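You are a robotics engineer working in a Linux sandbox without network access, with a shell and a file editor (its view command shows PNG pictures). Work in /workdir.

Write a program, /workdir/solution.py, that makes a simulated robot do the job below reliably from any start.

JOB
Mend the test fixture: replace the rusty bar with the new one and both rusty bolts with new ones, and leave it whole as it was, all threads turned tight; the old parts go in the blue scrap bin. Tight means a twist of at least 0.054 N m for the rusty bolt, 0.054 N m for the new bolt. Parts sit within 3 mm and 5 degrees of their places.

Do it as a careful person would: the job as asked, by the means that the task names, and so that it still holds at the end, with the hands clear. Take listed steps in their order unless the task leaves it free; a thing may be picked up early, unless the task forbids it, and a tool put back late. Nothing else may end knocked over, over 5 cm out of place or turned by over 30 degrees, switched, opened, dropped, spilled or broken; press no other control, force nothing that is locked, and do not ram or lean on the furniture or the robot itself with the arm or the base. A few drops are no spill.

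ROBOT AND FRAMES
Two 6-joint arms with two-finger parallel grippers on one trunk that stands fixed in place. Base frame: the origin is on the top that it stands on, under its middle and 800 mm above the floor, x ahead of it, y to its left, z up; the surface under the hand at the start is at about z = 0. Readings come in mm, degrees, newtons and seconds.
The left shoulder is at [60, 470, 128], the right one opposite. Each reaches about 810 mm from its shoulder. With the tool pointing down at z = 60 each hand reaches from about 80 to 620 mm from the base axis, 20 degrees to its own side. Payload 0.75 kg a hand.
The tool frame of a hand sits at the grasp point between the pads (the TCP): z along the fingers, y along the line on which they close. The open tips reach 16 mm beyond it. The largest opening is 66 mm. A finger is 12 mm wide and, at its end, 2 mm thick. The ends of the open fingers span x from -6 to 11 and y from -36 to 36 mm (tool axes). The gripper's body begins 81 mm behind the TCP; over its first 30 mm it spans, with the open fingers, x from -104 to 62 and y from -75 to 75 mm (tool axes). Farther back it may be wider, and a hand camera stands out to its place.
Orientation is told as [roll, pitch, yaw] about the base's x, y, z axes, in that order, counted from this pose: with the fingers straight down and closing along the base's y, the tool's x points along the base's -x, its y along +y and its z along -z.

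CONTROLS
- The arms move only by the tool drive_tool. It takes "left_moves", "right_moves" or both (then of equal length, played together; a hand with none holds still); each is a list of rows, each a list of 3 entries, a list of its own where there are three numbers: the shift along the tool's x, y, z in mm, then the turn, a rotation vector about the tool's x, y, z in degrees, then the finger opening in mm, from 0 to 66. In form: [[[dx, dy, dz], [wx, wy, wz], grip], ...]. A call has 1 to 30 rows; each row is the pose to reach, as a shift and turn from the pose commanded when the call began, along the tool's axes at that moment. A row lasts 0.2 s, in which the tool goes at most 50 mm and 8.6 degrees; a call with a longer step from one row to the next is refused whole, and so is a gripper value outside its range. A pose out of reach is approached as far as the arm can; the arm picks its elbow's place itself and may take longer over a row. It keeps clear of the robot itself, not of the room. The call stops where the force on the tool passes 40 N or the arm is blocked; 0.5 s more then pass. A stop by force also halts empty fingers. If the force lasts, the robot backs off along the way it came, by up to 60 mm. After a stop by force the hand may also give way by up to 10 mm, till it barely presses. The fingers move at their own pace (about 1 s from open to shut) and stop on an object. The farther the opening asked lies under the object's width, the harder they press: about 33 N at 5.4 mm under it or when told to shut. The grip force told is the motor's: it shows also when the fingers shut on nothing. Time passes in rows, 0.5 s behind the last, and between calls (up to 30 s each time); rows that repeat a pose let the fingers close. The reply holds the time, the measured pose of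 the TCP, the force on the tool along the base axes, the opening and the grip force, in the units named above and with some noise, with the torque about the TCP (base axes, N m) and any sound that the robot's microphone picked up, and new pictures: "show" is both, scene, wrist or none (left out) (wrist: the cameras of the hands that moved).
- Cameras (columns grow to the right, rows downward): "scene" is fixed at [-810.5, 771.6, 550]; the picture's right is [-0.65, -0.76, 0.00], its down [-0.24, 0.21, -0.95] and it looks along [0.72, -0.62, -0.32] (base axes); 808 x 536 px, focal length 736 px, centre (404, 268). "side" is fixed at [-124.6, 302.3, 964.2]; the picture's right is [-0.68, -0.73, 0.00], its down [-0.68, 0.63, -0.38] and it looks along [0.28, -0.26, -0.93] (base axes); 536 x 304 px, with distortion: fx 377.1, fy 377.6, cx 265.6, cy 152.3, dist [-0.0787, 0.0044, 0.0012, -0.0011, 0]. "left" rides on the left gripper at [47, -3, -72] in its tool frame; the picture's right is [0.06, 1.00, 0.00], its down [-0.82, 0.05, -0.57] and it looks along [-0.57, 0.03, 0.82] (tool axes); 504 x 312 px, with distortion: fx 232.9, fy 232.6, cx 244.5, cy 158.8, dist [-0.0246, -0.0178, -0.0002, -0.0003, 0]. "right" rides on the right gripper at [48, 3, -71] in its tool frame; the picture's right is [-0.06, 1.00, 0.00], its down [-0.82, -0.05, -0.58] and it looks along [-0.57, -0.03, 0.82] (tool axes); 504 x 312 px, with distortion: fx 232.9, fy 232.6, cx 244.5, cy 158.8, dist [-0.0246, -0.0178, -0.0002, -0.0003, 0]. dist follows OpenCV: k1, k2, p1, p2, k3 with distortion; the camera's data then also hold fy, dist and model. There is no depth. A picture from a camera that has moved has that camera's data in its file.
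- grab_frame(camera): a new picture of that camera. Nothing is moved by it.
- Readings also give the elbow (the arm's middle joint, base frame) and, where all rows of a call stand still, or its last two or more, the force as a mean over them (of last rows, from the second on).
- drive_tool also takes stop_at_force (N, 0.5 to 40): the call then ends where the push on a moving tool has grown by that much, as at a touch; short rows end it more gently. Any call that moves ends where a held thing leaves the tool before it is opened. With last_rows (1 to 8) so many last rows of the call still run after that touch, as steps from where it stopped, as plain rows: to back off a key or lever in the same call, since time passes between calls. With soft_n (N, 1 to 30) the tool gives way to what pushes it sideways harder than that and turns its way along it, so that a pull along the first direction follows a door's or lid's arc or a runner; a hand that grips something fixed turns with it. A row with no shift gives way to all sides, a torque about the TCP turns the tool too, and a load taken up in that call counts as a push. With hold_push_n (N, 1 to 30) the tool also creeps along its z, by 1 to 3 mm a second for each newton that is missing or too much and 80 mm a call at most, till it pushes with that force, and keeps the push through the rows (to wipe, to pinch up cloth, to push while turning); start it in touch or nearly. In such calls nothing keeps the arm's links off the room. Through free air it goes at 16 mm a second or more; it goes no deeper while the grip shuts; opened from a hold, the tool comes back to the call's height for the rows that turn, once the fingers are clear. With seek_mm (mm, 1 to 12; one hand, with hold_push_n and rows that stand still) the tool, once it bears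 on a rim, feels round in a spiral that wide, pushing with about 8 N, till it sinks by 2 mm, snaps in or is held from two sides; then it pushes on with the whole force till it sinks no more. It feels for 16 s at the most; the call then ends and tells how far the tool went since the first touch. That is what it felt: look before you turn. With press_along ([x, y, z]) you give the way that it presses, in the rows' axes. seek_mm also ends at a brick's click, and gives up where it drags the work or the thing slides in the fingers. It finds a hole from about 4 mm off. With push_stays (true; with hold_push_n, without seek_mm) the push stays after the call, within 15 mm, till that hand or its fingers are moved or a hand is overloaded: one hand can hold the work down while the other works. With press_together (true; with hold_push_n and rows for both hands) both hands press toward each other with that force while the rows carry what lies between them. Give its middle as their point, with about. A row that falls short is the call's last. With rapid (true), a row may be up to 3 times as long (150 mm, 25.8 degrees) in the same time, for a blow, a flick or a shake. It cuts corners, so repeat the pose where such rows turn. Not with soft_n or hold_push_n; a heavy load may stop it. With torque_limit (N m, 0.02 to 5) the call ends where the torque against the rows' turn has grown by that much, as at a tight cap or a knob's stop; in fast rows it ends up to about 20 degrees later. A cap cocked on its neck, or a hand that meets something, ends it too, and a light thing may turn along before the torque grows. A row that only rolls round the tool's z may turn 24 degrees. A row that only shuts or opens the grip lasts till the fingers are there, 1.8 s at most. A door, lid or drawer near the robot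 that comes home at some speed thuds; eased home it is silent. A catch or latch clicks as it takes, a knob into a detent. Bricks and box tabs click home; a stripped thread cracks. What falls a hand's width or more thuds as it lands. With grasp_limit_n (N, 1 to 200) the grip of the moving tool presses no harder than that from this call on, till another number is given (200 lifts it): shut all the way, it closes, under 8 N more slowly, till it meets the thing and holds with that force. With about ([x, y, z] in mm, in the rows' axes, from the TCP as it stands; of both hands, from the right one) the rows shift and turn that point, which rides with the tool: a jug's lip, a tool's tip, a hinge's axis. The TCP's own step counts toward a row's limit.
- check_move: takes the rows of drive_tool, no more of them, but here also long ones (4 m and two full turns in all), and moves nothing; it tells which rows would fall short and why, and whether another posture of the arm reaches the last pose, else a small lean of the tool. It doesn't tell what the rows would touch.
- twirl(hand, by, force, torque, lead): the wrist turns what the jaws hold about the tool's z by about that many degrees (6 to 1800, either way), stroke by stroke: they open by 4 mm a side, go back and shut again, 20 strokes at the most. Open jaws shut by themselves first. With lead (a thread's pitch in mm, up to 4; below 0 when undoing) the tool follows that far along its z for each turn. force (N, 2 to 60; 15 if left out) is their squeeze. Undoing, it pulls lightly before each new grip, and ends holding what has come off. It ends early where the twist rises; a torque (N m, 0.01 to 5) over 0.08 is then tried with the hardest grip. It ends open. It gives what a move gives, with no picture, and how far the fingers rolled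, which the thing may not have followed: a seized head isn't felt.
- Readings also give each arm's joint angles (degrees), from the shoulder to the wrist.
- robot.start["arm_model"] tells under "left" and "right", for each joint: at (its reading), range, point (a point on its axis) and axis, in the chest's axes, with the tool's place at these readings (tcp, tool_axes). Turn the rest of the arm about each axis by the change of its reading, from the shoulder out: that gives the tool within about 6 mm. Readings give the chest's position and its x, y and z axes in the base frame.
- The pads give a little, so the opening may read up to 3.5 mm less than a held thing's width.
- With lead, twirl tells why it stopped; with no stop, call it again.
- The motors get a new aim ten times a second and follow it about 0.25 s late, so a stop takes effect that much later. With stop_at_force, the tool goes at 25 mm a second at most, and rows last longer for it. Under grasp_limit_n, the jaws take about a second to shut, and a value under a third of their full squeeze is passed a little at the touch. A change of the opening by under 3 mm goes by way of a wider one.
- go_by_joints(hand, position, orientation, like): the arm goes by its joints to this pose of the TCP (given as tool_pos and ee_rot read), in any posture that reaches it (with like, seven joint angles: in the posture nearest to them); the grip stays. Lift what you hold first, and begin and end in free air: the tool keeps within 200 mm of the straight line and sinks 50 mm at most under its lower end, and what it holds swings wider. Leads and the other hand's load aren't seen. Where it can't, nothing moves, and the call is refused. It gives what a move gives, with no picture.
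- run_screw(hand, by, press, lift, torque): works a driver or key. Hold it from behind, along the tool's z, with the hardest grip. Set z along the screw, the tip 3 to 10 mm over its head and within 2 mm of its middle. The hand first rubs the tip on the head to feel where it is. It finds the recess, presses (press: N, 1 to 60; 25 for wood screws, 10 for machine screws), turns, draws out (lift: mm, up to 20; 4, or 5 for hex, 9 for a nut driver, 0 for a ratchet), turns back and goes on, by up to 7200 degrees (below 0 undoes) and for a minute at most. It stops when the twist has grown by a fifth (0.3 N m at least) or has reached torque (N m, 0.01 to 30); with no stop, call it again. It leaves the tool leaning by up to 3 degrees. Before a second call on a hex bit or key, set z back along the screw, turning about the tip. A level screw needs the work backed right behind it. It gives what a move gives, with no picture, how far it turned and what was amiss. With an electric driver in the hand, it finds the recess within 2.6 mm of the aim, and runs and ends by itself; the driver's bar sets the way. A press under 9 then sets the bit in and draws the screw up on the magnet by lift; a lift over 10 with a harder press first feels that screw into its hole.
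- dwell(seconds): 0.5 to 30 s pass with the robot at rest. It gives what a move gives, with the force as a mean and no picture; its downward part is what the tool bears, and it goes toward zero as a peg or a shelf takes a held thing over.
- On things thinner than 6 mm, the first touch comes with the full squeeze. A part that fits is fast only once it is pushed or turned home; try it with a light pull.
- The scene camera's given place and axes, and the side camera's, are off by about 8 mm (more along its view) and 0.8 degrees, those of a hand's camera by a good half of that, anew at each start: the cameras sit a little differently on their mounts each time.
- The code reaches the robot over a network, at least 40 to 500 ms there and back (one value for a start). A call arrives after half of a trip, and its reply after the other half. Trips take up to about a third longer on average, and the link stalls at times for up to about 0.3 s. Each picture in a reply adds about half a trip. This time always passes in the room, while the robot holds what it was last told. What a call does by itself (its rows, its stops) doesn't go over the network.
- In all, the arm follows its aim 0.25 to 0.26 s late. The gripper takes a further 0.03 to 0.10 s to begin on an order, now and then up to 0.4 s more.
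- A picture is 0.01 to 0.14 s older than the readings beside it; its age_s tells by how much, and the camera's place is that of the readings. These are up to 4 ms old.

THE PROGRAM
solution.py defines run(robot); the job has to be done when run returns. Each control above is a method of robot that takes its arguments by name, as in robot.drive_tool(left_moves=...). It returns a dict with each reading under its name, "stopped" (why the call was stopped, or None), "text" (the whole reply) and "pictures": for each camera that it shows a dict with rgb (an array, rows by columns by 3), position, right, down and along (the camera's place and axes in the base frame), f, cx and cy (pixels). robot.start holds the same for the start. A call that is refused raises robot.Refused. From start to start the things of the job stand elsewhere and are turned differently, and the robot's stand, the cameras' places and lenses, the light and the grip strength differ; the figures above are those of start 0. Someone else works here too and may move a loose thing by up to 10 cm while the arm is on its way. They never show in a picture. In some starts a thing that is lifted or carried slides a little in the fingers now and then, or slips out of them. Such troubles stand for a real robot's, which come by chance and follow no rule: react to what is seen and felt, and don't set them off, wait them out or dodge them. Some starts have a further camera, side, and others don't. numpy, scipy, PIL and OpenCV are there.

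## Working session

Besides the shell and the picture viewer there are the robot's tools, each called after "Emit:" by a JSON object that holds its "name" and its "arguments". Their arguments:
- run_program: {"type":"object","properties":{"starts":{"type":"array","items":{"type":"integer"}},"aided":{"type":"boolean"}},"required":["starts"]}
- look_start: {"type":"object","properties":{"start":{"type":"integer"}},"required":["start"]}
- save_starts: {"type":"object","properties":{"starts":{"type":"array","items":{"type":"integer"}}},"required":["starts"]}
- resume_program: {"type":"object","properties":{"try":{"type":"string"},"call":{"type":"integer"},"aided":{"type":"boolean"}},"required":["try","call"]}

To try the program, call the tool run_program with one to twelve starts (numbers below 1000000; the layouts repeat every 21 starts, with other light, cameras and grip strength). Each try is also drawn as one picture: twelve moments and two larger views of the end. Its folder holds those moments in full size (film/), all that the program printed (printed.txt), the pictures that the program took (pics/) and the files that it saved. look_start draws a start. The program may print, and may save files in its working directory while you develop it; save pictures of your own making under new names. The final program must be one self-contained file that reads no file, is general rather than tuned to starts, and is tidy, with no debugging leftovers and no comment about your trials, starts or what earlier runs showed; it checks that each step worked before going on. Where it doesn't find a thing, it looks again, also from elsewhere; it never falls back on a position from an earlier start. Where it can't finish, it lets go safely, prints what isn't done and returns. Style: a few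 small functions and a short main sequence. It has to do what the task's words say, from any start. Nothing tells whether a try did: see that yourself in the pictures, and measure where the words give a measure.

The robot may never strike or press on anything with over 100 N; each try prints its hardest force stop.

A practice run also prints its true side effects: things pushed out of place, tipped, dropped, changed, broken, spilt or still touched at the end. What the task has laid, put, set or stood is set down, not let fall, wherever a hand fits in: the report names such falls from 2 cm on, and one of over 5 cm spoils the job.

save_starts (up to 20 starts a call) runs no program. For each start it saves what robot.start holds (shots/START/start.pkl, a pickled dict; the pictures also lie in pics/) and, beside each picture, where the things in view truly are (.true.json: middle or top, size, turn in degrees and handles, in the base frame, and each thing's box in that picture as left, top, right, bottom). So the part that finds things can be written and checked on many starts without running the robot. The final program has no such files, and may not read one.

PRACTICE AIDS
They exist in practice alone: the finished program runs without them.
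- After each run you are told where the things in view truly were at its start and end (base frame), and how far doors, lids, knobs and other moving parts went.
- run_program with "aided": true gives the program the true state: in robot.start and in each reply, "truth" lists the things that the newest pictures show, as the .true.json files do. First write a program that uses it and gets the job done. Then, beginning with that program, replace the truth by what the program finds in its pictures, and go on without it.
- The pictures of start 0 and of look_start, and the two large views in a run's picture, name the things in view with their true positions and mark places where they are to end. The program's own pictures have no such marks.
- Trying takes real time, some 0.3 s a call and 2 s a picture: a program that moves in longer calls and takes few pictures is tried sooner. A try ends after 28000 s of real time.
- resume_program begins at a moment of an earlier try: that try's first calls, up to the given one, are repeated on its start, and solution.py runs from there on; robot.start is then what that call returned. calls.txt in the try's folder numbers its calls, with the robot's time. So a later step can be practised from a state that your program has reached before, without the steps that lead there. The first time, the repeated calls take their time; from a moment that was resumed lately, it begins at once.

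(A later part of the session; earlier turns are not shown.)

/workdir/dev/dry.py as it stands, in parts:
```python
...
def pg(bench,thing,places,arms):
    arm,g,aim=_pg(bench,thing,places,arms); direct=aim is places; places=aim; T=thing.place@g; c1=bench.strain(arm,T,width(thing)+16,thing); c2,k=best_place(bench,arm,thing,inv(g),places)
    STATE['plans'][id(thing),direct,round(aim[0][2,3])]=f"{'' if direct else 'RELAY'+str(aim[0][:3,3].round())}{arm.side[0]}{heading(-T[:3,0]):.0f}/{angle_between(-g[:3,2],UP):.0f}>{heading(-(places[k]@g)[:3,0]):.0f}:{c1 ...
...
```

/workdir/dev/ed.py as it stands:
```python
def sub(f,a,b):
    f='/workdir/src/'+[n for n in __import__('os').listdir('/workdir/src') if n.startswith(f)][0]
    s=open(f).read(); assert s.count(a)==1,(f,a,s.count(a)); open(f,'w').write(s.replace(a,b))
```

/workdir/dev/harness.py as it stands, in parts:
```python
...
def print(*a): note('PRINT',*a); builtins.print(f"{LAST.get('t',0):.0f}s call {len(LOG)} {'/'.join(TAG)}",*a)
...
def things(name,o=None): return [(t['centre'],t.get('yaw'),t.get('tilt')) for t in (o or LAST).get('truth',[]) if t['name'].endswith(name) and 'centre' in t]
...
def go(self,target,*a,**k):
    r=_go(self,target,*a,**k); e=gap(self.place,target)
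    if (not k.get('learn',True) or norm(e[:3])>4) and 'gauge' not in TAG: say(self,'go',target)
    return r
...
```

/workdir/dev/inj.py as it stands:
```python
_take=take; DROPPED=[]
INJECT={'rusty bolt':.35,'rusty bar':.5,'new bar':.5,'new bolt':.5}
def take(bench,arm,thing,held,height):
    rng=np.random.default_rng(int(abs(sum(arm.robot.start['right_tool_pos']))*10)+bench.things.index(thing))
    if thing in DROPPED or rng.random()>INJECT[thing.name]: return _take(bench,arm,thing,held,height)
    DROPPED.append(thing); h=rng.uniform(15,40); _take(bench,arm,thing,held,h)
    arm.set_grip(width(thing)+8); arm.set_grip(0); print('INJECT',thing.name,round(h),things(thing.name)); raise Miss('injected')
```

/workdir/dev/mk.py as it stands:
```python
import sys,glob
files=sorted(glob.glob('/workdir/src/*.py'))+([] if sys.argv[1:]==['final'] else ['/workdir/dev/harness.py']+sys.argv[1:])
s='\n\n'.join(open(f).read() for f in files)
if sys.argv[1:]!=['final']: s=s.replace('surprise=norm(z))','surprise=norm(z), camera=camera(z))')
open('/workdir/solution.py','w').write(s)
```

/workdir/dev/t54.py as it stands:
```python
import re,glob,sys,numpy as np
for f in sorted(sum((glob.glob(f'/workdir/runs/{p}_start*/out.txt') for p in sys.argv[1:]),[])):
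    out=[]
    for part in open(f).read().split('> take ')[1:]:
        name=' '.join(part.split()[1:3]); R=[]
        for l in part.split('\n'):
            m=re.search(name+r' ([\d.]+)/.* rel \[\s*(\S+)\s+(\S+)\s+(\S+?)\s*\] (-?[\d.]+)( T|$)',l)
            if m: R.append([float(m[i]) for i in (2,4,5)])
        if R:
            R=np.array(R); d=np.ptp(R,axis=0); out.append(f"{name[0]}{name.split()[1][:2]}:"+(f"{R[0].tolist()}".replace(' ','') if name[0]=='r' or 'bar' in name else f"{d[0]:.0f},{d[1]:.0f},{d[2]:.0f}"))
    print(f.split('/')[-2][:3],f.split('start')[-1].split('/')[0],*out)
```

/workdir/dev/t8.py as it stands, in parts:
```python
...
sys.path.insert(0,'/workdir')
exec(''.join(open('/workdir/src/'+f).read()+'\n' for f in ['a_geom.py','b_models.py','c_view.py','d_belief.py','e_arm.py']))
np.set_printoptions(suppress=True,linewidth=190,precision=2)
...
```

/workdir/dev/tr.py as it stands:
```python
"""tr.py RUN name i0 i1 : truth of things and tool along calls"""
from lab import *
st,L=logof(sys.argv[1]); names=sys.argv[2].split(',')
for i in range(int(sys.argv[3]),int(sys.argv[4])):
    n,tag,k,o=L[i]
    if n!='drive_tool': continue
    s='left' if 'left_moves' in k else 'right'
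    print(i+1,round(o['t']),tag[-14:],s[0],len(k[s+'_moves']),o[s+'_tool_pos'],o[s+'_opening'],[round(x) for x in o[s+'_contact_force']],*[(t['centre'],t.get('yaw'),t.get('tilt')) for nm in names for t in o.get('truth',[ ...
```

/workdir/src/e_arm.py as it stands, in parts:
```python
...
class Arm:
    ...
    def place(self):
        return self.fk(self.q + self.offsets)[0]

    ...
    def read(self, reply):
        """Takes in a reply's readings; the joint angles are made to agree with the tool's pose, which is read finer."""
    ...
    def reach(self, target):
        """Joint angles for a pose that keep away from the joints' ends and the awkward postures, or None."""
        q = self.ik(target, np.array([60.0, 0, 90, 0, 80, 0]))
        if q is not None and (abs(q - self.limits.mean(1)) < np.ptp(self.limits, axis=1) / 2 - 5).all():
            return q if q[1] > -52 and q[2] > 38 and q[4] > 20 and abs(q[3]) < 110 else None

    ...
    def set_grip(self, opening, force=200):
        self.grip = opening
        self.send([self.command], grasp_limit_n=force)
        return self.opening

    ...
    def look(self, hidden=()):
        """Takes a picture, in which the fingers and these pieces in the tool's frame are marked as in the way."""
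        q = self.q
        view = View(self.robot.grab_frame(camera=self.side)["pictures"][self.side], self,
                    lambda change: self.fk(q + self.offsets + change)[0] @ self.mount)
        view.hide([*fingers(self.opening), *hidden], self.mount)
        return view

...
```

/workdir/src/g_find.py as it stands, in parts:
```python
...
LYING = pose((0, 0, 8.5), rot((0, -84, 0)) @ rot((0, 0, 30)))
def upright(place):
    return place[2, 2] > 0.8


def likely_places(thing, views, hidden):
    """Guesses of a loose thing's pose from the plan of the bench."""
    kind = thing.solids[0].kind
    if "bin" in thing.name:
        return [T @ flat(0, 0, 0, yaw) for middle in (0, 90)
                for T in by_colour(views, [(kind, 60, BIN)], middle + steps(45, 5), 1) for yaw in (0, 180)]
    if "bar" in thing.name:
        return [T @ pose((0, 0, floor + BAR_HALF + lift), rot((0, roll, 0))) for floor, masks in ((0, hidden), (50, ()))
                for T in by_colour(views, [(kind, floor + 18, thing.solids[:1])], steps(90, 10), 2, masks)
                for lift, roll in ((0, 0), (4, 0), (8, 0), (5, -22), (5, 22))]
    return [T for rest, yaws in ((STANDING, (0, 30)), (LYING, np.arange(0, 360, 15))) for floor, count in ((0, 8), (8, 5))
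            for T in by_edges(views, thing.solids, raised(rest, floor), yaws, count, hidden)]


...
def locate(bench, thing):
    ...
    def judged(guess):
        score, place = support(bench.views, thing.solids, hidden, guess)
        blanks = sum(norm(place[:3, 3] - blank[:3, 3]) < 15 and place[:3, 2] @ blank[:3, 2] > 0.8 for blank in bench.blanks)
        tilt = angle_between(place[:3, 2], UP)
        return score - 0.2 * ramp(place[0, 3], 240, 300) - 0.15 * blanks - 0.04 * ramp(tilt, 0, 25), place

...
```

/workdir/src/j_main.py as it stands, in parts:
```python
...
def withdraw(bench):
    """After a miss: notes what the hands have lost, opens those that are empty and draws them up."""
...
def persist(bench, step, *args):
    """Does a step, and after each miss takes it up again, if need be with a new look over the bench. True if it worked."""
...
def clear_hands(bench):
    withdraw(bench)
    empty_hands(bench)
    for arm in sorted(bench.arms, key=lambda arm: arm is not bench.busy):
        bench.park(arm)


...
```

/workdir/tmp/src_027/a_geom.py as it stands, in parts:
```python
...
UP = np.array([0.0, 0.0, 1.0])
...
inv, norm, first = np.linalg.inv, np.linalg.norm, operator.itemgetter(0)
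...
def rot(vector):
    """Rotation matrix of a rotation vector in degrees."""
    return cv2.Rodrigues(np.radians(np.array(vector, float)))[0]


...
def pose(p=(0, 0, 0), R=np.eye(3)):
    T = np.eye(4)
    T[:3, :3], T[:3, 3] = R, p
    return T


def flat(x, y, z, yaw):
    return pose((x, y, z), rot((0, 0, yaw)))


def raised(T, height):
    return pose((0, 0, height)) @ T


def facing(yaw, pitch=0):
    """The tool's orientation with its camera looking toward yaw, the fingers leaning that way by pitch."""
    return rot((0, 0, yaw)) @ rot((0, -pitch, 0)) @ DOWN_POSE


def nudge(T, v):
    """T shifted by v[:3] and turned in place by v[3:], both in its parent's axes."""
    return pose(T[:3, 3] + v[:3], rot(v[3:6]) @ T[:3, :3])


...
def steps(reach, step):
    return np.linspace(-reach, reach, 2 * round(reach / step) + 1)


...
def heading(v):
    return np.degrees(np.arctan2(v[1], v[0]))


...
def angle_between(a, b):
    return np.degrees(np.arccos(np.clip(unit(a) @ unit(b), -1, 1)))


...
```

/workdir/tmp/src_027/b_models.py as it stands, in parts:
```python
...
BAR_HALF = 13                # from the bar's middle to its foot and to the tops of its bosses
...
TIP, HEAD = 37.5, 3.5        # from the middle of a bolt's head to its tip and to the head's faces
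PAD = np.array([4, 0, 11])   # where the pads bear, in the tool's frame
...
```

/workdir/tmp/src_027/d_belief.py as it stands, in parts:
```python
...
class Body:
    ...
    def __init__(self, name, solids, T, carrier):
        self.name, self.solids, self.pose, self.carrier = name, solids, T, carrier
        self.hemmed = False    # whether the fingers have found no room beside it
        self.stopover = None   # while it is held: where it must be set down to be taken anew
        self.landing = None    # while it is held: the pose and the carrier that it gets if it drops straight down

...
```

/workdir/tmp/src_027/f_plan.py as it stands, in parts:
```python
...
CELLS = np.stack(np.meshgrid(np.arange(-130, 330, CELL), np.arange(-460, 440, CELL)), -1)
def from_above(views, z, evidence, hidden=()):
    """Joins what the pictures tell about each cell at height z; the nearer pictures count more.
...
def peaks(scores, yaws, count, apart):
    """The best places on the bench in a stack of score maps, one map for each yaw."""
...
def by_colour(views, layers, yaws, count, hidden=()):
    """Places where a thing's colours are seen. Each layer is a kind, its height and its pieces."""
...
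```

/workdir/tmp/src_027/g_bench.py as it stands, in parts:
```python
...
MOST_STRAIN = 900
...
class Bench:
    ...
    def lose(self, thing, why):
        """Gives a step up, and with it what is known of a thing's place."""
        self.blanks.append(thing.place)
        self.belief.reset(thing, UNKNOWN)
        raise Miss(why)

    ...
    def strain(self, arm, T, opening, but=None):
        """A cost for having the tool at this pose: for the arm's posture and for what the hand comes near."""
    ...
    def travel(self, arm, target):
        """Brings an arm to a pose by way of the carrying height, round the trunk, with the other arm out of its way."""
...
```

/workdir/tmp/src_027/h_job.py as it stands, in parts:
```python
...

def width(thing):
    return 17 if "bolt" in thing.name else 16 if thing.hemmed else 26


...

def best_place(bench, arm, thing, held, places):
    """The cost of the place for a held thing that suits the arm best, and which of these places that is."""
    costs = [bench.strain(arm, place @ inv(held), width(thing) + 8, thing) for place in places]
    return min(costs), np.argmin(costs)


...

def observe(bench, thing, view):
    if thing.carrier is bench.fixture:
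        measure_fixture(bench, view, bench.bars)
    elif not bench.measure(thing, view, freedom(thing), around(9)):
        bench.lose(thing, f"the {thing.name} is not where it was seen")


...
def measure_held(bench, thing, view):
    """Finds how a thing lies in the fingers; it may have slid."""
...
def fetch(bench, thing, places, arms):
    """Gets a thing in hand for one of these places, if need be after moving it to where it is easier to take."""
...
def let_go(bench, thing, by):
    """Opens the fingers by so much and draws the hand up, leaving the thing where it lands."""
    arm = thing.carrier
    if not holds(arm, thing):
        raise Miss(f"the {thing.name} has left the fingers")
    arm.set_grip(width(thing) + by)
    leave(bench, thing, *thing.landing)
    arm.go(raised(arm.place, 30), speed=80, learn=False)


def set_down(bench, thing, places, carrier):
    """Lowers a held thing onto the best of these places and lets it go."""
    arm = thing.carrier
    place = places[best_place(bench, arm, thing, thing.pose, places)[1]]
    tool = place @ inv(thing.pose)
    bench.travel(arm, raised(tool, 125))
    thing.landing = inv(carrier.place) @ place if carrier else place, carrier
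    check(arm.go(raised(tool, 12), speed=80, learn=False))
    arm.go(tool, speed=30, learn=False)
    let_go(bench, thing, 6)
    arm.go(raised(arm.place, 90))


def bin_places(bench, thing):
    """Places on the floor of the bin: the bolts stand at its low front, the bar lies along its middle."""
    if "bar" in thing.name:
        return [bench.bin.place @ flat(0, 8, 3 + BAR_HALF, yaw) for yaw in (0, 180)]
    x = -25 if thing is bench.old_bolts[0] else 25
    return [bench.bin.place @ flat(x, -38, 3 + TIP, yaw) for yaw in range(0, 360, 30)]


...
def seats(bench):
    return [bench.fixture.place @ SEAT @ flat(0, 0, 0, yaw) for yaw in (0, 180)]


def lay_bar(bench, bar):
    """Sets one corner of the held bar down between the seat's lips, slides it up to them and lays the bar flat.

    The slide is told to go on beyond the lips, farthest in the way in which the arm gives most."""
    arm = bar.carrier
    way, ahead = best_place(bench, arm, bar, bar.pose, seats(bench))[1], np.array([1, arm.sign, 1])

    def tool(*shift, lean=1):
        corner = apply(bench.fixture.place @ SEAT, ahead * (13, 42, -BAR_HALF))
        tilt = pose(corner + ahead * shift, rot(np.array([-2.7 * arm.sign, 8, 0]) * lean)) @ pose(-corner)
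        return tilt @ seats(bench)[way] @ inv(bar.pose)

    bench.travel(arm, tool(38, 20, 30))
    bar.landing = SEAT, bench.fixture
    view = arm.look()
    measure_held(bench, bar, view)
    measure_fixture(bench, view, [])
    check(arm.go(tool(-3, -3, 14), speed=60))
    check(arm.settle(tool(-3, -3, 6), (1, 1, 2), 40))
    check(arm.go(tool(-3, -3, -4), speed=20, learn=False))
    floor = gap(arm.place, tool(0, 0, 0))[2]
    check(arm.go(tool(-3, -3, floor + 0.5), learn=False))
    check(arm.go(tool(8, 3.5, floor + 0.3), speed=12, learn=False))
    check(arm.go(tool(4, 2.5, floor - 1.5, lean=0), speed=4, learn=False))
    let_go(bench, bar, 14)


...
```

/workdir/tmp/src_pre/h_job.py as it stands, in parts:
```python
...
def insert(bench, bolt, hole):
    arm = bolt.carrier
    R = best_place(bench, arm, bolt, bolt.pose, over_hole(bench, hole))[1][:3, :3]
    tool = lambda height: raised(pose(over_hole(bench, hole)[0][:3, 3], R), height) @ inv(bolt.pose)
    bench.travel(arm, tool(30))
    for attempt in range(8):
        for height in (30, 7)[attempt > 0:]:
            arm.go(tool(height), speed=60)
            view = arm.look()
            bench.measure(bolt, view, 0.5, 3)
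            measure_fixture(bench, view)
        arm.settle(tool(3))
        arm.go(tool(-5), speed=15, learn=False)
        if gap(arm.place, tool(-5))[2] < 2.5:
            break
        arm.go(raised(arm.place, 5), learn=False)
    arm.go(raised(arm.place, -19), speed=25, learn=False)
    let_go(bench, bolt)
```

View /workdir/tmp/m.png

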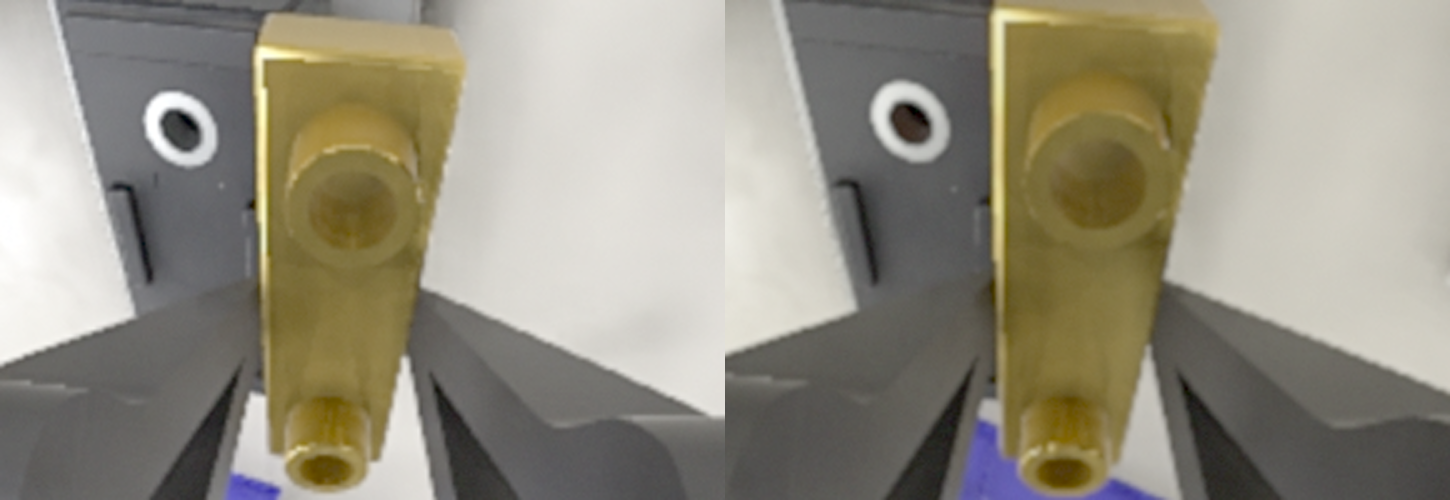

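```bash
cd /workdir/dev && python t54.py 02[3-8] | cut -c1-230; python tr.py 025_start76 "new bar" 189 196 | cut -c1-200;  python tr.py 027_start60 "new bar" 340 346 | cut -c1-200; python tr.py 025_start52 "rusty bar" 161 166 | cut -c1-200
```

```text
023 25 rbo:[3.0,14.4,-0.5] rbo:[2.7,25.7,-2.1] rba:[4.1,11.8,0.1] nba:[5.6,11.1,11.7] nbo:0,0,0 nbo:1,0,0
023 27 rbo:[4.1,15.2,-1.9] rbo:[3.7,13.3,-1.5] rba:[4.0,13.4,-0.9] nba:[5.0,11.0,0.6] nbo:0,1,1 nbo:0,1,1
023 33 rbo:[4.3,14.8,0.3] rbo:[3.5,14.0,-2.1] rba:[2.4,12.0,-0.5] nba:[5.7,8.2,27.2] nbo:0,0,1 nbo:0,0,0
023 55 rbo:[3.1,15.4,-0.8] rbo:[2.6,14.7,-1.7] rba:[3.9,13.0,-0.9] nba:[3.8,12.0,-0.6] nbo:0,0,0 nbo:0,0,0 nbo:0,0,0 nbo:0,0,0
024 42 rbo:[3.6,13.4,-1.3] rbo:[4.4,14.5,-0.1] rba:[3.1,12.6,-0.1] nba:[3.7,12.1,0.1] nbo:0,0,0 nbo:0,0,0
024 43 rbo:[4.6,14.9,-0.8] rbo:[3.9,14.5,-0.1] rba:[4.5,12.3,-0.2] nba:[3.5,12.3,0.6] nbo:0,0,1 nbo:0,1,0
024 44 rbo:[3.7,14.8,-1.0] rbo:[4.9,15.1,-1.1] rba:[3.6,12.0,-0.1] nba:[5.0,11.5,13.1] nbo:0,0,0 nbo:0,0,0
024 47 rbo:[2.3,15.2,-0.5] rbo:[3.2,14.3,0.0] rba:[3.7,13.6,-0.7] nba:[4.5,12.6,11.7] nbo:0,0,0 nbo:0,0,0
024 49 rbo:[3.7,14.1,-0.9] rbo:[4.6,15.6,-0.7] rba:[4.2,12.0,-0.2] nba:[5.1,15.0,-0.3] nbo:0,0,0 nbo:0,0,1
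024 50 rbo:[3.8,13.8,0.1] rbo:[5.7,13.4,-2.5] rba:[3.8,13.3,-0.2] nba:[4.6,10.8,12.7] nbo:0,1,0 nbo:0,0,1
024 51 rbo:[4.5,13.2,-2.7] rbo:[5.2,14.1,-2.7] rba:[3.6,14.2,-0.7] nba:[5.3,11.2,25.8] nbo:0,0,0 nbo:0,0,1
024 53 rbo:[4.3,14.1,-0.7] rbo:[4.8,14.9,0.5] rba:[3.4,15.3,0.1] nba:[5.5,11.5,12.7] nbo:2,2,0 nbo:0,1,0
025 45 rbo:[3.2,13.8,0.1] rbo:[3.6,15.3,0.0] rba:[3.1,13.1,-0.0] nba:[5.3,10.7,13.0] nbo:0,0,0 nbo:0,0,1
025 52 rbo:[3.7,14.9,-0.2] rbo:[3.5,14.8,-1.0]
025 56 rbo:[3.9,14.8,-1.9] rbo:[4.3,14.6,-0.2] rba:[5.6,11.4,0.4] nba:[5.8,12.1,24.4] nbo:1,1,0 nbo:0,0,0
025 57 rbo:[5.4,13.0,-3.1] rbo:[4.6,14.4,-2.1] rba:[3.9,13.4,-1.2] nba:[4.4,10.4,13.2] nbo:0,0,0
025 58 rbo:[3.6,14.7,-1.1] rbo:[3.0,14.8,-0.7] rba:[3.1,13.0,-0.7] nba:[5.2,13.2,11.9] nbo:0,0,0 nbo:1,0,0
025 59 rbo:[4.3,14.4,-0.4] rbo:[3.7,12.7,-0.1] rba:[4.7,12.9,-0.2] nba:[5.6,11.1,25.5] nbo:0,0,1 nbo:0,1,1
025 60 rbo:[4.0,14.3,-1.7] rbo:[5.1,12.3,-0.1] rba:[3.2,13.6,-0.1]
025 61 rbo:[3.9,13.4,-0.4] rbo:[3.1,13.8,-1.1] rba:[3.3,13.6,-0.3] nba:[5.1,11.8,12.4] nbo:0,0,0 nbo:0,0,0
025 62 rbo:[4.4,14.6,-1.2] rbo:[3.1,13.7,-0.2] rba:[4.1,12.3,-0.1] nba:[3.5,10.2,3.8] nbo:0,0,1 nbo:0,0,0
025 68 rbo:[3.9,13.7,-0.7] rbo:[3.3,14.4,-0.9] rba:[4.8,13.7,0.0] nba:[4.6,10.9,0.3] nbo:0,0,0 nbo:0,0,0
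025 70 rbo:[4.2,15.2,-1.1] rbo:[4.3,14.9,-0.9] rba:[3.7,13.7,-0.5] nba:[3.8,13.1,-0.2] nbo:0,0,0 nbo:0,1,1
025 76 rbo:[3.8,14.0,0.1] rbo:[3.3,13.3,-0.2] rba:[3.9,14.0,-0.3] nba:[3.8,11.8,24.8] nbo:2,3,1 nbo:0,0,0 nbo:0,0,0 nbo:1,1,0
026 68 rbo:[3.9,13.7,-0.7] rbo:[3.3,14.4,-0.9] rba:[4.8,13.7,0.0] nba:[4.6,10.9,0.3] nbo:0,0,0 nbo:0,0,0
027 52 rbo:[3.3,16.4,-0.1] rbo:[2.7,15.5,0.7]
027 57 rbo:[2.7,16.4,-0.4] rbo:[2.4,15.9,-0.3] rba:[3.6,12.4,-0.4] nba:[4.4,11.0,13.2] nba:[4.8,12.0,25.2] nbo:0,0,0 nbo:0,0,1
027 60 rbo:[1.7,12.6,-0.1] rbo:[3.5,15.3,-0.7] rba:[3.1,12.2,-0.2] nba:[2.9,20.2,-0.4] nba:[3.9,13.9,0.5] nba:[3.3,12.4,-0.2] nbo:0,0,1 nbo:0,0,1
027 68 rbo:[2.8,14.3,-0.0] rbo:[2.7,14.2,0.1] rba:[5.1,12.4,0.1] nba:[4.1,11.8,12.0] nbo:0,0,1 nbo:0,0,0
028 52 rbo:[3.6,13.7,-0.2] rbo:[2.8,14.2,1.5] rba:[4.3,13.9,-0.0] nba:[5.5,10.8,12.4] nbo:0,0,1 nbo:0,0,0
028 63 rbo:[3.0,13.1,-0.2] rbo:[2.9,14.1,0.0] rba:[2.9,12.8,-0.8]
028 64 rbo:[3.2,13.5,0.3] rbo:[3.4,10.8,0.4] rba:[3.7,15.0,-0.1]
028 65 rbo:[4.0,15.5,-0.4] rbo:[3.2,12.8,0.5] rba:[3.5,12.2,-0.8] nba:[4.8,11.0,13.6] nbo:1,5,4 nbo:0,0,1
028 66 rbo:[2.5,12.2,0.4] rbo:[3.5,11.7,0.5] rba:[4.6,13.4,0.0] nba:[6.4,11.0,10.6] nba:[3.5,11.0,13.8] nbo:0,0,0 nbo:1,1,0
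028 67 rbo:[2.4,13.7,0.9] rbo:[3.3,13.9,0.4] rba:[3.2,15.1,0.6] nba:[5.2,11.4,13.0] nbo:0,0,0 nbo:0,0,0
190 384 fit_bar/pick l 6 [61.9, 227.7, 32.6] 41.9 [0, 3, -1] ([65.0, 230.0, 21.0], -107.0, 0) 
191 385 fit_bar/pick l 4 [61.9, 226.0, 32.8] 41.9 [0, 0, 0] ([65.0, 230.0, 21.0], -107.0, 0) 
192 386 _bar/pick/take l 1 [61.9, 225.9, 32.9] 25.6 [0, 2, -1] ([66.0, 230.0, 21.0], -107.0, 0) 
193 388 _bar/pick/take l 7 [60.6, 227.1, 68.1] 0.1 [1, 0, -1] ([65.0, 232.0, 21.0], -107.0, 0) stopped in row 7 (left hand): the held thing left 
194 389 withdraw l 1 [60.7, 227.2, 68.1] 30.0 [1, -1, -1] ([65.0, 232.0, 21.0], -107.0, 0) 
195 392 withdraw l 10 [59.6, 227.3, 163.8] 30.0 [-1, 0, -1] ([65.0, 232.0, 21.0], -107.0, 0) 
196 393 withdraw r 1 [167.4, -319.2, 230.5] 38.7 [1, -1, -1] ([65.0, 232.0, 21.0], -107.0, 0) 
341 740 fit_bar/pick l 4 [119.6, 29.5, 73.8] 41.4 [0, 0, -1] ([120.0, 29.0, 63.0], 90.0, 0) 
342 742 fit_bar/pick l 4 [118.6, 29.9, 73.9] 41.4 [1, 0, 0] ([120.0, 29.0, 63.0], 90.0, 0) 
343 743 _bar/pick/take l 1 [119.1, 30.4, 73.9] 25.2 [-1, 2, 0] ([120.0, 30.0, 63.0], 90.0, 0) 
344 746 _bar/pick/take l 7 [117.1, 30.0, 108.6] 0.0 [0, 0, 0] ([120.0, 30.0, 63.0], 90.0, 0) stopped in row 7 (left hand): the held thing left 
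345 748 withdraw l 7 [117.2, 27.5, 169.0] 0.0 [2, -9, 2] ([120.0, 30.0, 63.0], 90.0, 0) 
346 749 withdraw r 1 [160.9, -321.7, 227.2] 65.6 [-1, 1, 1] ([120.0, 30.0, 63.0], 90.0, 0) 
162 370 scrap/pick r 6 [114.8, -54.0, 71.3] 42.0 [-1, -2, -1] ([120.0, -70.0, 63.0], -90.0, 0) 
163 371 crap/pick/take r 1 [114.8, -53.9, 71.3] 25.7 [0, -3, 1] ([120.0, -70.0, 63.0], -90.0, 0) 
164 374 crap/pick/take r 7 [114.0, -51.4, 108.0] 0.1 [1, 3, 1] ([120.0, -70.0, 65.0], -92.0, 3) stopped in row 7 (right hand): the held thing left
165 375 withdraw l 1 [157.1, 318.7, 232.1] 65.9 [0, -1, 0] ([120.0, -70.0, 65.0], -92.0, 3) 
166 376 withdraw r 1 [114.2, -52.4, 108.3] 29.9 [0, -3, -2] ([120.0, -70.0, 65.0], -92.0, 3) 
```

```bash
cd /workdir/dev && grep -n "width(" ../src/*.py | cut -c1-170 && python - <<'E'
from ed import sub
import re
s=open('/workdir/src/h_job.py').read()
a=s.index('def width(thing):'); b=s.index('def best_place(')
s=s[:a]+'''class Grasp:
    """The tool's pose in a thing's frame, the width between the fingers there, and a cost.

    One that isn't firm only serves to move the thing to where a firm one can be had."""

    def __init__(self, point, R, width, cost, firm=True):
        self.pose, self.width, self.cost, self.firm = pose(point, R) @ pose(-PAD), width, cost, firm


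def bar_grasps(bar):
    """By a boss; or by its middle, from whichever face is up, the fingertips keeping clear of the seat's lips."""
    by_boss = [Grasp((0, y, 9.5), facing(yaw, pitch), 16, 30 + abs(pitch), False)
               for y in HOLES for yaw in (0, 180) for pitch in (0, 25, 55, -35)]
    top = -1 if "rusty" in bar.name else 0.5
    faces = [(0, (0, 0, top), 26), (90, (3, 0, -6), 14), (-90, (-3, 0, -6), 14), (180, (0, 0, -9), 26)]
    by_middle = [Grasp(point + UP * abs(pitch) / 25 * (roll == 0), rot((0, roll, 0)) @ facing(yaw, pitch), width, cost)
                 for roll, point, width in faces for yaw in (-90, 90)
                 for pitch, cost in ((25, 0), (12, 10), (0, 10), (45, 40), (-20, 40))]
    return by_boss if bar.hemmed else by_boss + by_middle


def bolt_grasps(bolt):
    """By its head: across the flats where it stands, and level across it where it lies."""
    if upright(bolt.place):
        return [Grasp((0, 0, 0), facing(yaw, pitch), 17, cost)
                for yaw in range(0, 360, 60) for pitch, cost in ((25, 0), (0, 80), (45, 60))]
    up = bolt.place[2, :3]
    return [Grasp(1.5 * up, facing(heading(-way * up), way * pitch), 17, 0, False) for way in (1, -1) for pitch in (50, 84)]


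'''+s[b:]
a=s.index('def best_place('); b=s.index('def observe(')
s=s[:a]+'''def best_place(bench, arm, thing, grasp, places):
    """The cost of the place for a held thing that suits the arm best, and which of these places that is."""
    costs = [bench.strain(arm, place @ grasp, thing.width + 8, thing) for place in places]
    return min(costs), np.argmin(costs)


def free_places(bench, thing):
    """Lists of poses for a thing on its side of the bench, where the last survey showed no edges.

    In the first list it is upright, in the next it lies, and in a last one a bar is about to tip from its back onto its side."""
    side = np.sign(thing.place[1, 3])
    clutter = cv2.blur(from_above(bench.views, 0, oriented_edges).max(0), (50, 50))
    clutter += sum(norm(CELLS - other.place[:2, 3], axis=-1) < 55 for other in bench.things if other is not thing)
    near = (abs(CELLS - (130, 230 * side)) < (65, 120)).all(-1) - norm(CELLS - (170, 180 * side), axis=-1) / 4000
    rests = [[flat(0, 0, TIP if "bolt" in thing.name else BAR_HALF, yaw) for yaw in range(0, 360, 45)]]
    if "bolt" in thing.name:
        rests += [[flat(0, -15 * side, 0, 90 * side) @ LYING]]
    else:
        rests += [[flat(0, 0, z, 90 * side) @ rolled(roll) @ flat(0, 0, 0, yaw) for yaw in (0, 180)]
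                  for z, roll in ((BAR_HALF, -90), (BAR_HALF + 2, -135))]
    return [[T @ rest for T in peaks([near - clutter], (0,), 2, 60) for rest in kind] for kind in rests]


def aims(bench, thing, places):
    yield places
    yield from free_places(bench, thing)


def plan_grasp(bench, thing, places, arms):
    """The arm and the grasp that suit best both for picking a thing up and for where it is to go, and those places.

    They are free places on the bench if no firm grasp suits the ones asked for."""
    options = [(grasp.cost + bench.strain(arm, thing.place @ grasp.pose, grasp.width + 16, thing), arm, grasp)
               for grasp in (bar_grasps if "bar" in thing.name else bolt_grasps)(thing) for arm in arms]
    for aim in aims(bench, thing, places):
        least, best = MOST_STRAIN, None
        for cost, arm, grasp in sorted(options, key=first):
            if cost < least and (grasp.firm or aim is not places):
                thing.width = grasp.width
                cost += best_place(bench, arm, thing, grasp.pose, aim)[0]
                if cost < least:
                    least, best = cost, (arm, grasp, aim)
        if best:
            arm, grasp, aim = best
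            thing.width = grasp.width
            return arm, grasp.pose, aim
    bench.lose(thing, f"there is no room to take hold of the {thing.name}")


'''+s[b:]
s=s.replace('width(thing)','thing.width')
s=s.replace('best_place(bench, arm, thing, thing.pose, places)','best_place(bench, arm, thing, inv(thing.pose), places)').replace('best_place(bench, arm, bar, bar.pose, seats(bench))','best_place(bench, arm, bar, inv(bar.pose), seats(bench))')
s=s.replace('''    """Opens the fingers by so much and draws the hand up, leaving the thing where it lands."""''','''    """Opens the fingers by so much and draws the hand back, leaving the thing where it lands."""''').replace('''    arm.go(raised(arm.place, 30), speed=80, learn=False)
''','''    arm.go(arm.place @ pose(-30 * UP), speed=80, learn=False)
''')
s=s.replace('''        return [bench.bin.place @ flat(0, 8, 3 + BAR_HALF, yaw) for yaw in (0, 180)]''','''        return [bench.bin.place @ flat(0, 8, 3 + BAR_HALF, yaw) @ rolled(roll) for yaw in (0, 180) for roll in range(0, 360, 90)]''')
open('/workdir/src/h_job.py','w').write(s)
sub('i_bolts','best_place(bench, arm, bolt, bolt.pose, over_hole','best_place(bench, arm, bolt, inv(bolt.pose), over_hole')
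sub('d_belief','''        self.hemmed = False ''','''        self.width = 17        # between the fingers, for the grasp last chosen; at first that of a bolt's head
        self.hemmed = False ''')
sub('a_geom','''def raised(T''','''def rolled(angle):
    return pose(R=rot((0, angle, 0)))


def raised(T''')
sub('g_find','''        return [T @ pose((0, 0, floor + BAR_HALF + lift), rot((0, roll, 0))) for floor, masks in ((0, hidden), (50, ()))
                for T in by_colour(views, [(kind, floor + 18, thing.solids[:1])], steps(90, 10), 2, masks)
                for lift, roll in ((0, 0), (4, 0), (8, 0), (5, -22), (5, 22))]''','''        return [T @ raised(rolled(roll), z + lift) for z, masks in ((13, hidden), (29, ()), (45, ()), (63, ()))
                for T in by_colour(views, [(kind, z + 5, thing.solids[:1])], steps(90, 10), 2, masks)
                for lift, roll in ((4, 0), (5, -22), (5, 22), *itertools.product((0, 8), (0, 90, 180, 270)))]''')
sub('g_find','''        tilt = angle_between(place[:3, 2], UP)
''','''        tilt = angle_between(place[:3, 2], UP)
''')
E
grep -n "width" dry.py harness.py inj.py; sed -i 's/width(thing)/thing.width/g; s/width(STATE\[.but.\])/STATE["but"].width/; s/best_place(bench,arm,thing,inv(g),places)/best_place(bench,arm,thing,g,places)/' dry.py harness.py inj.py; python undef.py; python dry.py 2>&1 | cut -c1-250
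```

```text
../src/h_job.py:3:def width(thing):
../src/h_job.py:23:    costs = [bench.strain(arm, place @ inv(held), width(thing) + 8, thing) for place in places]
../src/h_job.py:49:    options = [(cost + bench.strain(arm, thing.place @ grasp, width(thing) + 16, thing), arm, grasp)
../src/h_job.py:70:    return -4 < arm.opening - width(thing) < 3.5
../src/h_job.py:106:    arm.set_grip(width(thing) + 16)
../src/h_job.py:138:    arm.set_grip(width(thing) + by)
dry.py:22:    self.grip=o; self.opening=o if o else width(STATE['but']); return self.opening
dry.py:37:    arm,g,aim=_pg(bench,thing,places,arms); direct=aim is places; places=aim; T=thing.place@g; c1=bench.strain(arm,T,width(thing)+16,thing); c2,k=best_place(bench,arm,thing,inv(g),places)
harness.py:2:np.set_printoptions(suppress=True,linewidth=170,precision=2)
inj.py:7:    arm.set_grip(width(thing)+8); arm.set_grip(0); print('INJECT',thing.name,round(h),things(thing.name)); raise Miss('injected')
undefined set()
unused {'run'}
longest 133 lines 1516
0 y-20 r90/0>147:8+296 l26/0>-90:17+3 l-87/25>-90:12+3 l-5/25>-90:34+4 elbow(37, unscrew, r) lim(14, 5, unscrew, r) 
1 y30 r90/0>17:8+295 l-67/0>-90:5+3 l-52/25>-90:6+4 l-49/25>-90:15+5 elbow(40, unscrew, r) lim(19, 4, unscrew, r) 
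2 y-70 r90/0>166:8+300 l2/25>-90:33+6 l-61/25>-90:2+3 r73/25>90:9+5 elbow(51, bar, l) lim(19, 5, scrap, r) 
3 y-70 r90/0>175:8+301 l-57/12>-90:15+4 l-63/25>-90:10+3 r88/25>90:5+5 elbow(52, insert, r) lim(13, 5, scrap, r) 
4 y-70 r90/0>156:8+302 l-29/12>-90:16+4 l-88/25>-90:3+3 l-64/25>-90:12+3 elbow(55, bar, l) lim(7, 5, scrap, r) 
5 y-20 r90/0>26:8+294 l-83/12>-90:185+5 l-62/25>-90:28+3 l-72/25>-90:10+4 elbow(63, unscrew, r) lim(23, 4, bar, l) bar/far side:10.8 insert/far side:1.2
6 y30 r90/0>-10:8+302 l-27/0>-90:16+3 l-40/25>-90:20+4 l-56/25>-90:10+5 elbow(43, unscrew, r) lim(17, 2, insert, l) 
7 y30 r90/0>-12:8+301 l-91/0>-90:7+3 l-78/25>-90:19+4 l-20/25>-90:33+5 elbow(43, unscrew, r) lim(23, 2, insert, l) 
8 y-70 r90/0>-16:8+301 l-60/12>-90:16+4 l-60/25>-90:22+3 r63/25>90:6+5 elbow(55, bar, l) lim(28, 2, bar, l) 
9 y30 r90/0>20:8+298 r79/25>90:7+7 l-97/25>-90:20+4 l-38/25>-90:7+5 elbow(35, unscrew, r) lim(10, 5, scrap, r) 
10 y-70 r90/0>24:8+291 l-124/12>-90:14+4 l-53/25>-90:18+3 l-75/25>-90:1+3 elbow(55, bar, l) lim(21, 2, insert, l) 
11 y-70 r90/0>9:8+300 l2/25>-90:34+6 l-59/25>-90:9+3 l-123/25>-90:21+3 elbow(45, bar, l) lim(21, 4, bar, l) 
12 y-120 r90/0>-7:8+297 l-151/25>-90:30+6 r24/25>90:21+7 l-76/25>-90:1+3 elbow(61, insert, r) lim(10, 5, scrap, r) 
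13 y30 r90/0>-6:8+302 l-107/0>-90:4+3 l-63/25>-90:12+4 RELAY[194. 158.   8.]l-60/84>90:2+28 RELAY[194. 173.  38.]l90/50>-120:99+14 l-30/25>-90:15+5 elbow(43, unscrew, r) lim(12, 5, insert, l) insert/far side:4.1
14 y-70 r90/0>8:8+298 l69/25>-90:35+6 l-64/25>-90:19+3 l-88/25>-90:14+3 elbow(55, bar, l) lim(24, 2, insert, l) 
15 y-70 r90/0>151:8+301 l-5/12>-90:23+4 l-115/25>-90:19+3 r67/25>90:4+5 elbow(55, bar, l) lim(13, 5, scrap, r) 
16 y-70 r90/0>153:8+300 l-118/12>-90:16+4 r75/25>90:7+6 l-58/25>-90:19+3 elbow(56, bar, l) lim(20, 5, scrap, r) 
17 y-70 r90/0>167:8+302 l52/25>-90:122+6 l-110/25>-90:21+3 l-105/25>-90:17+3 elbow(55, bar, l) lim(7, 5, scrap, r) bar/far side:6.4
18 y30 r90/0>-10:8+302 l-98/0>-90:2+3 l-55/25>-90:11+4 l58/25>-90:35+5 elbow(43, unscrew, r) lim(14, 5, insert, l) 
19 y-70 r90/0>162:8+298 l-77/12>-90:2+4 l-117/25>-90:20+3 l-82/25>-90:5+3 elbow(56, bar, l) lim(26, 2, bar, l) 
20 y30 r90/0>-10:8+302 l-158/0>-90:12+3 l-80/25>-90:20+4 l-58/25>-90:6+5 elbow(43, unscrew, r) lim(28, 2, insert, l) 
```

```bash
cd /workdir && cat > dev/inj2.py <<'E'
def tumble(bench,thing,rng,over=None):
    arm=thing.carrier; T=raised(arm.place,rng.uniform(30,80))
    if over is not None:
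        bench.travel(arm,raised(over@inv(thing.pose),100)); T=raised(over@inv(thing.pose),rng.uniform(50,100))
    axis=thing.place[:3,1]*rng.choice([-1,1])*rng.uniform(15,40)+thing.place[:3,0]*rng.uniform(-20,20)
    for s in (1,.6,.3,0):
        G=nudge(T,np.r_[rng.uniform(-8,8,2),0,axis*s])
        if arm.reach(G) is not None: break
    arm.go(G); arm.set_grip(thing.width+14); arm.set_grip(0); arm.go(raised(T,40)); print('INJECT',thing.name,things(thing.name))
    withdraw(bench)
_scrap=scrap
def regain(bench,thing,places):
    fetch(bench,thing,places(),bench.arms); measure_held(bench,thing,thing.carrier.look())
def main(robot):
    bench=Bench(robot); rng=np.random.default_rng(int(abs(sum(robot.start['right_tool_pos']))*10))
    persist(bench,survey)
    for b in bench.old_bolts: persist(bench,scrap,b)
    for thing,places,n in ((bench.old_bar,lambda:bin_places(bench,bench.old_bar),3),(bench.new_bar,lambda:seats(bench),3)):
        for k in range(n):
            if not persist(bench,regain,thing,places): print('GAVE UP',things(thing.name)); break
            over=None
            if thing is bench.old_bar and k:
                S=[s@rolled(r) for s in seats(bench) for r in (0,90,180,270)]; over=S[best_place(bench,thing.carrier,thing,inv(thing.pose),S)[1]]
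            tumble(bench,thing,rng,over)
        else: print('RESULT',persist(bench,scrap if thing is bench.old_bar else fit_bar,thing))
    clear_hands(bench)
E
python dev/mk.py dev/inj2.py
```

```text
(no output)
```

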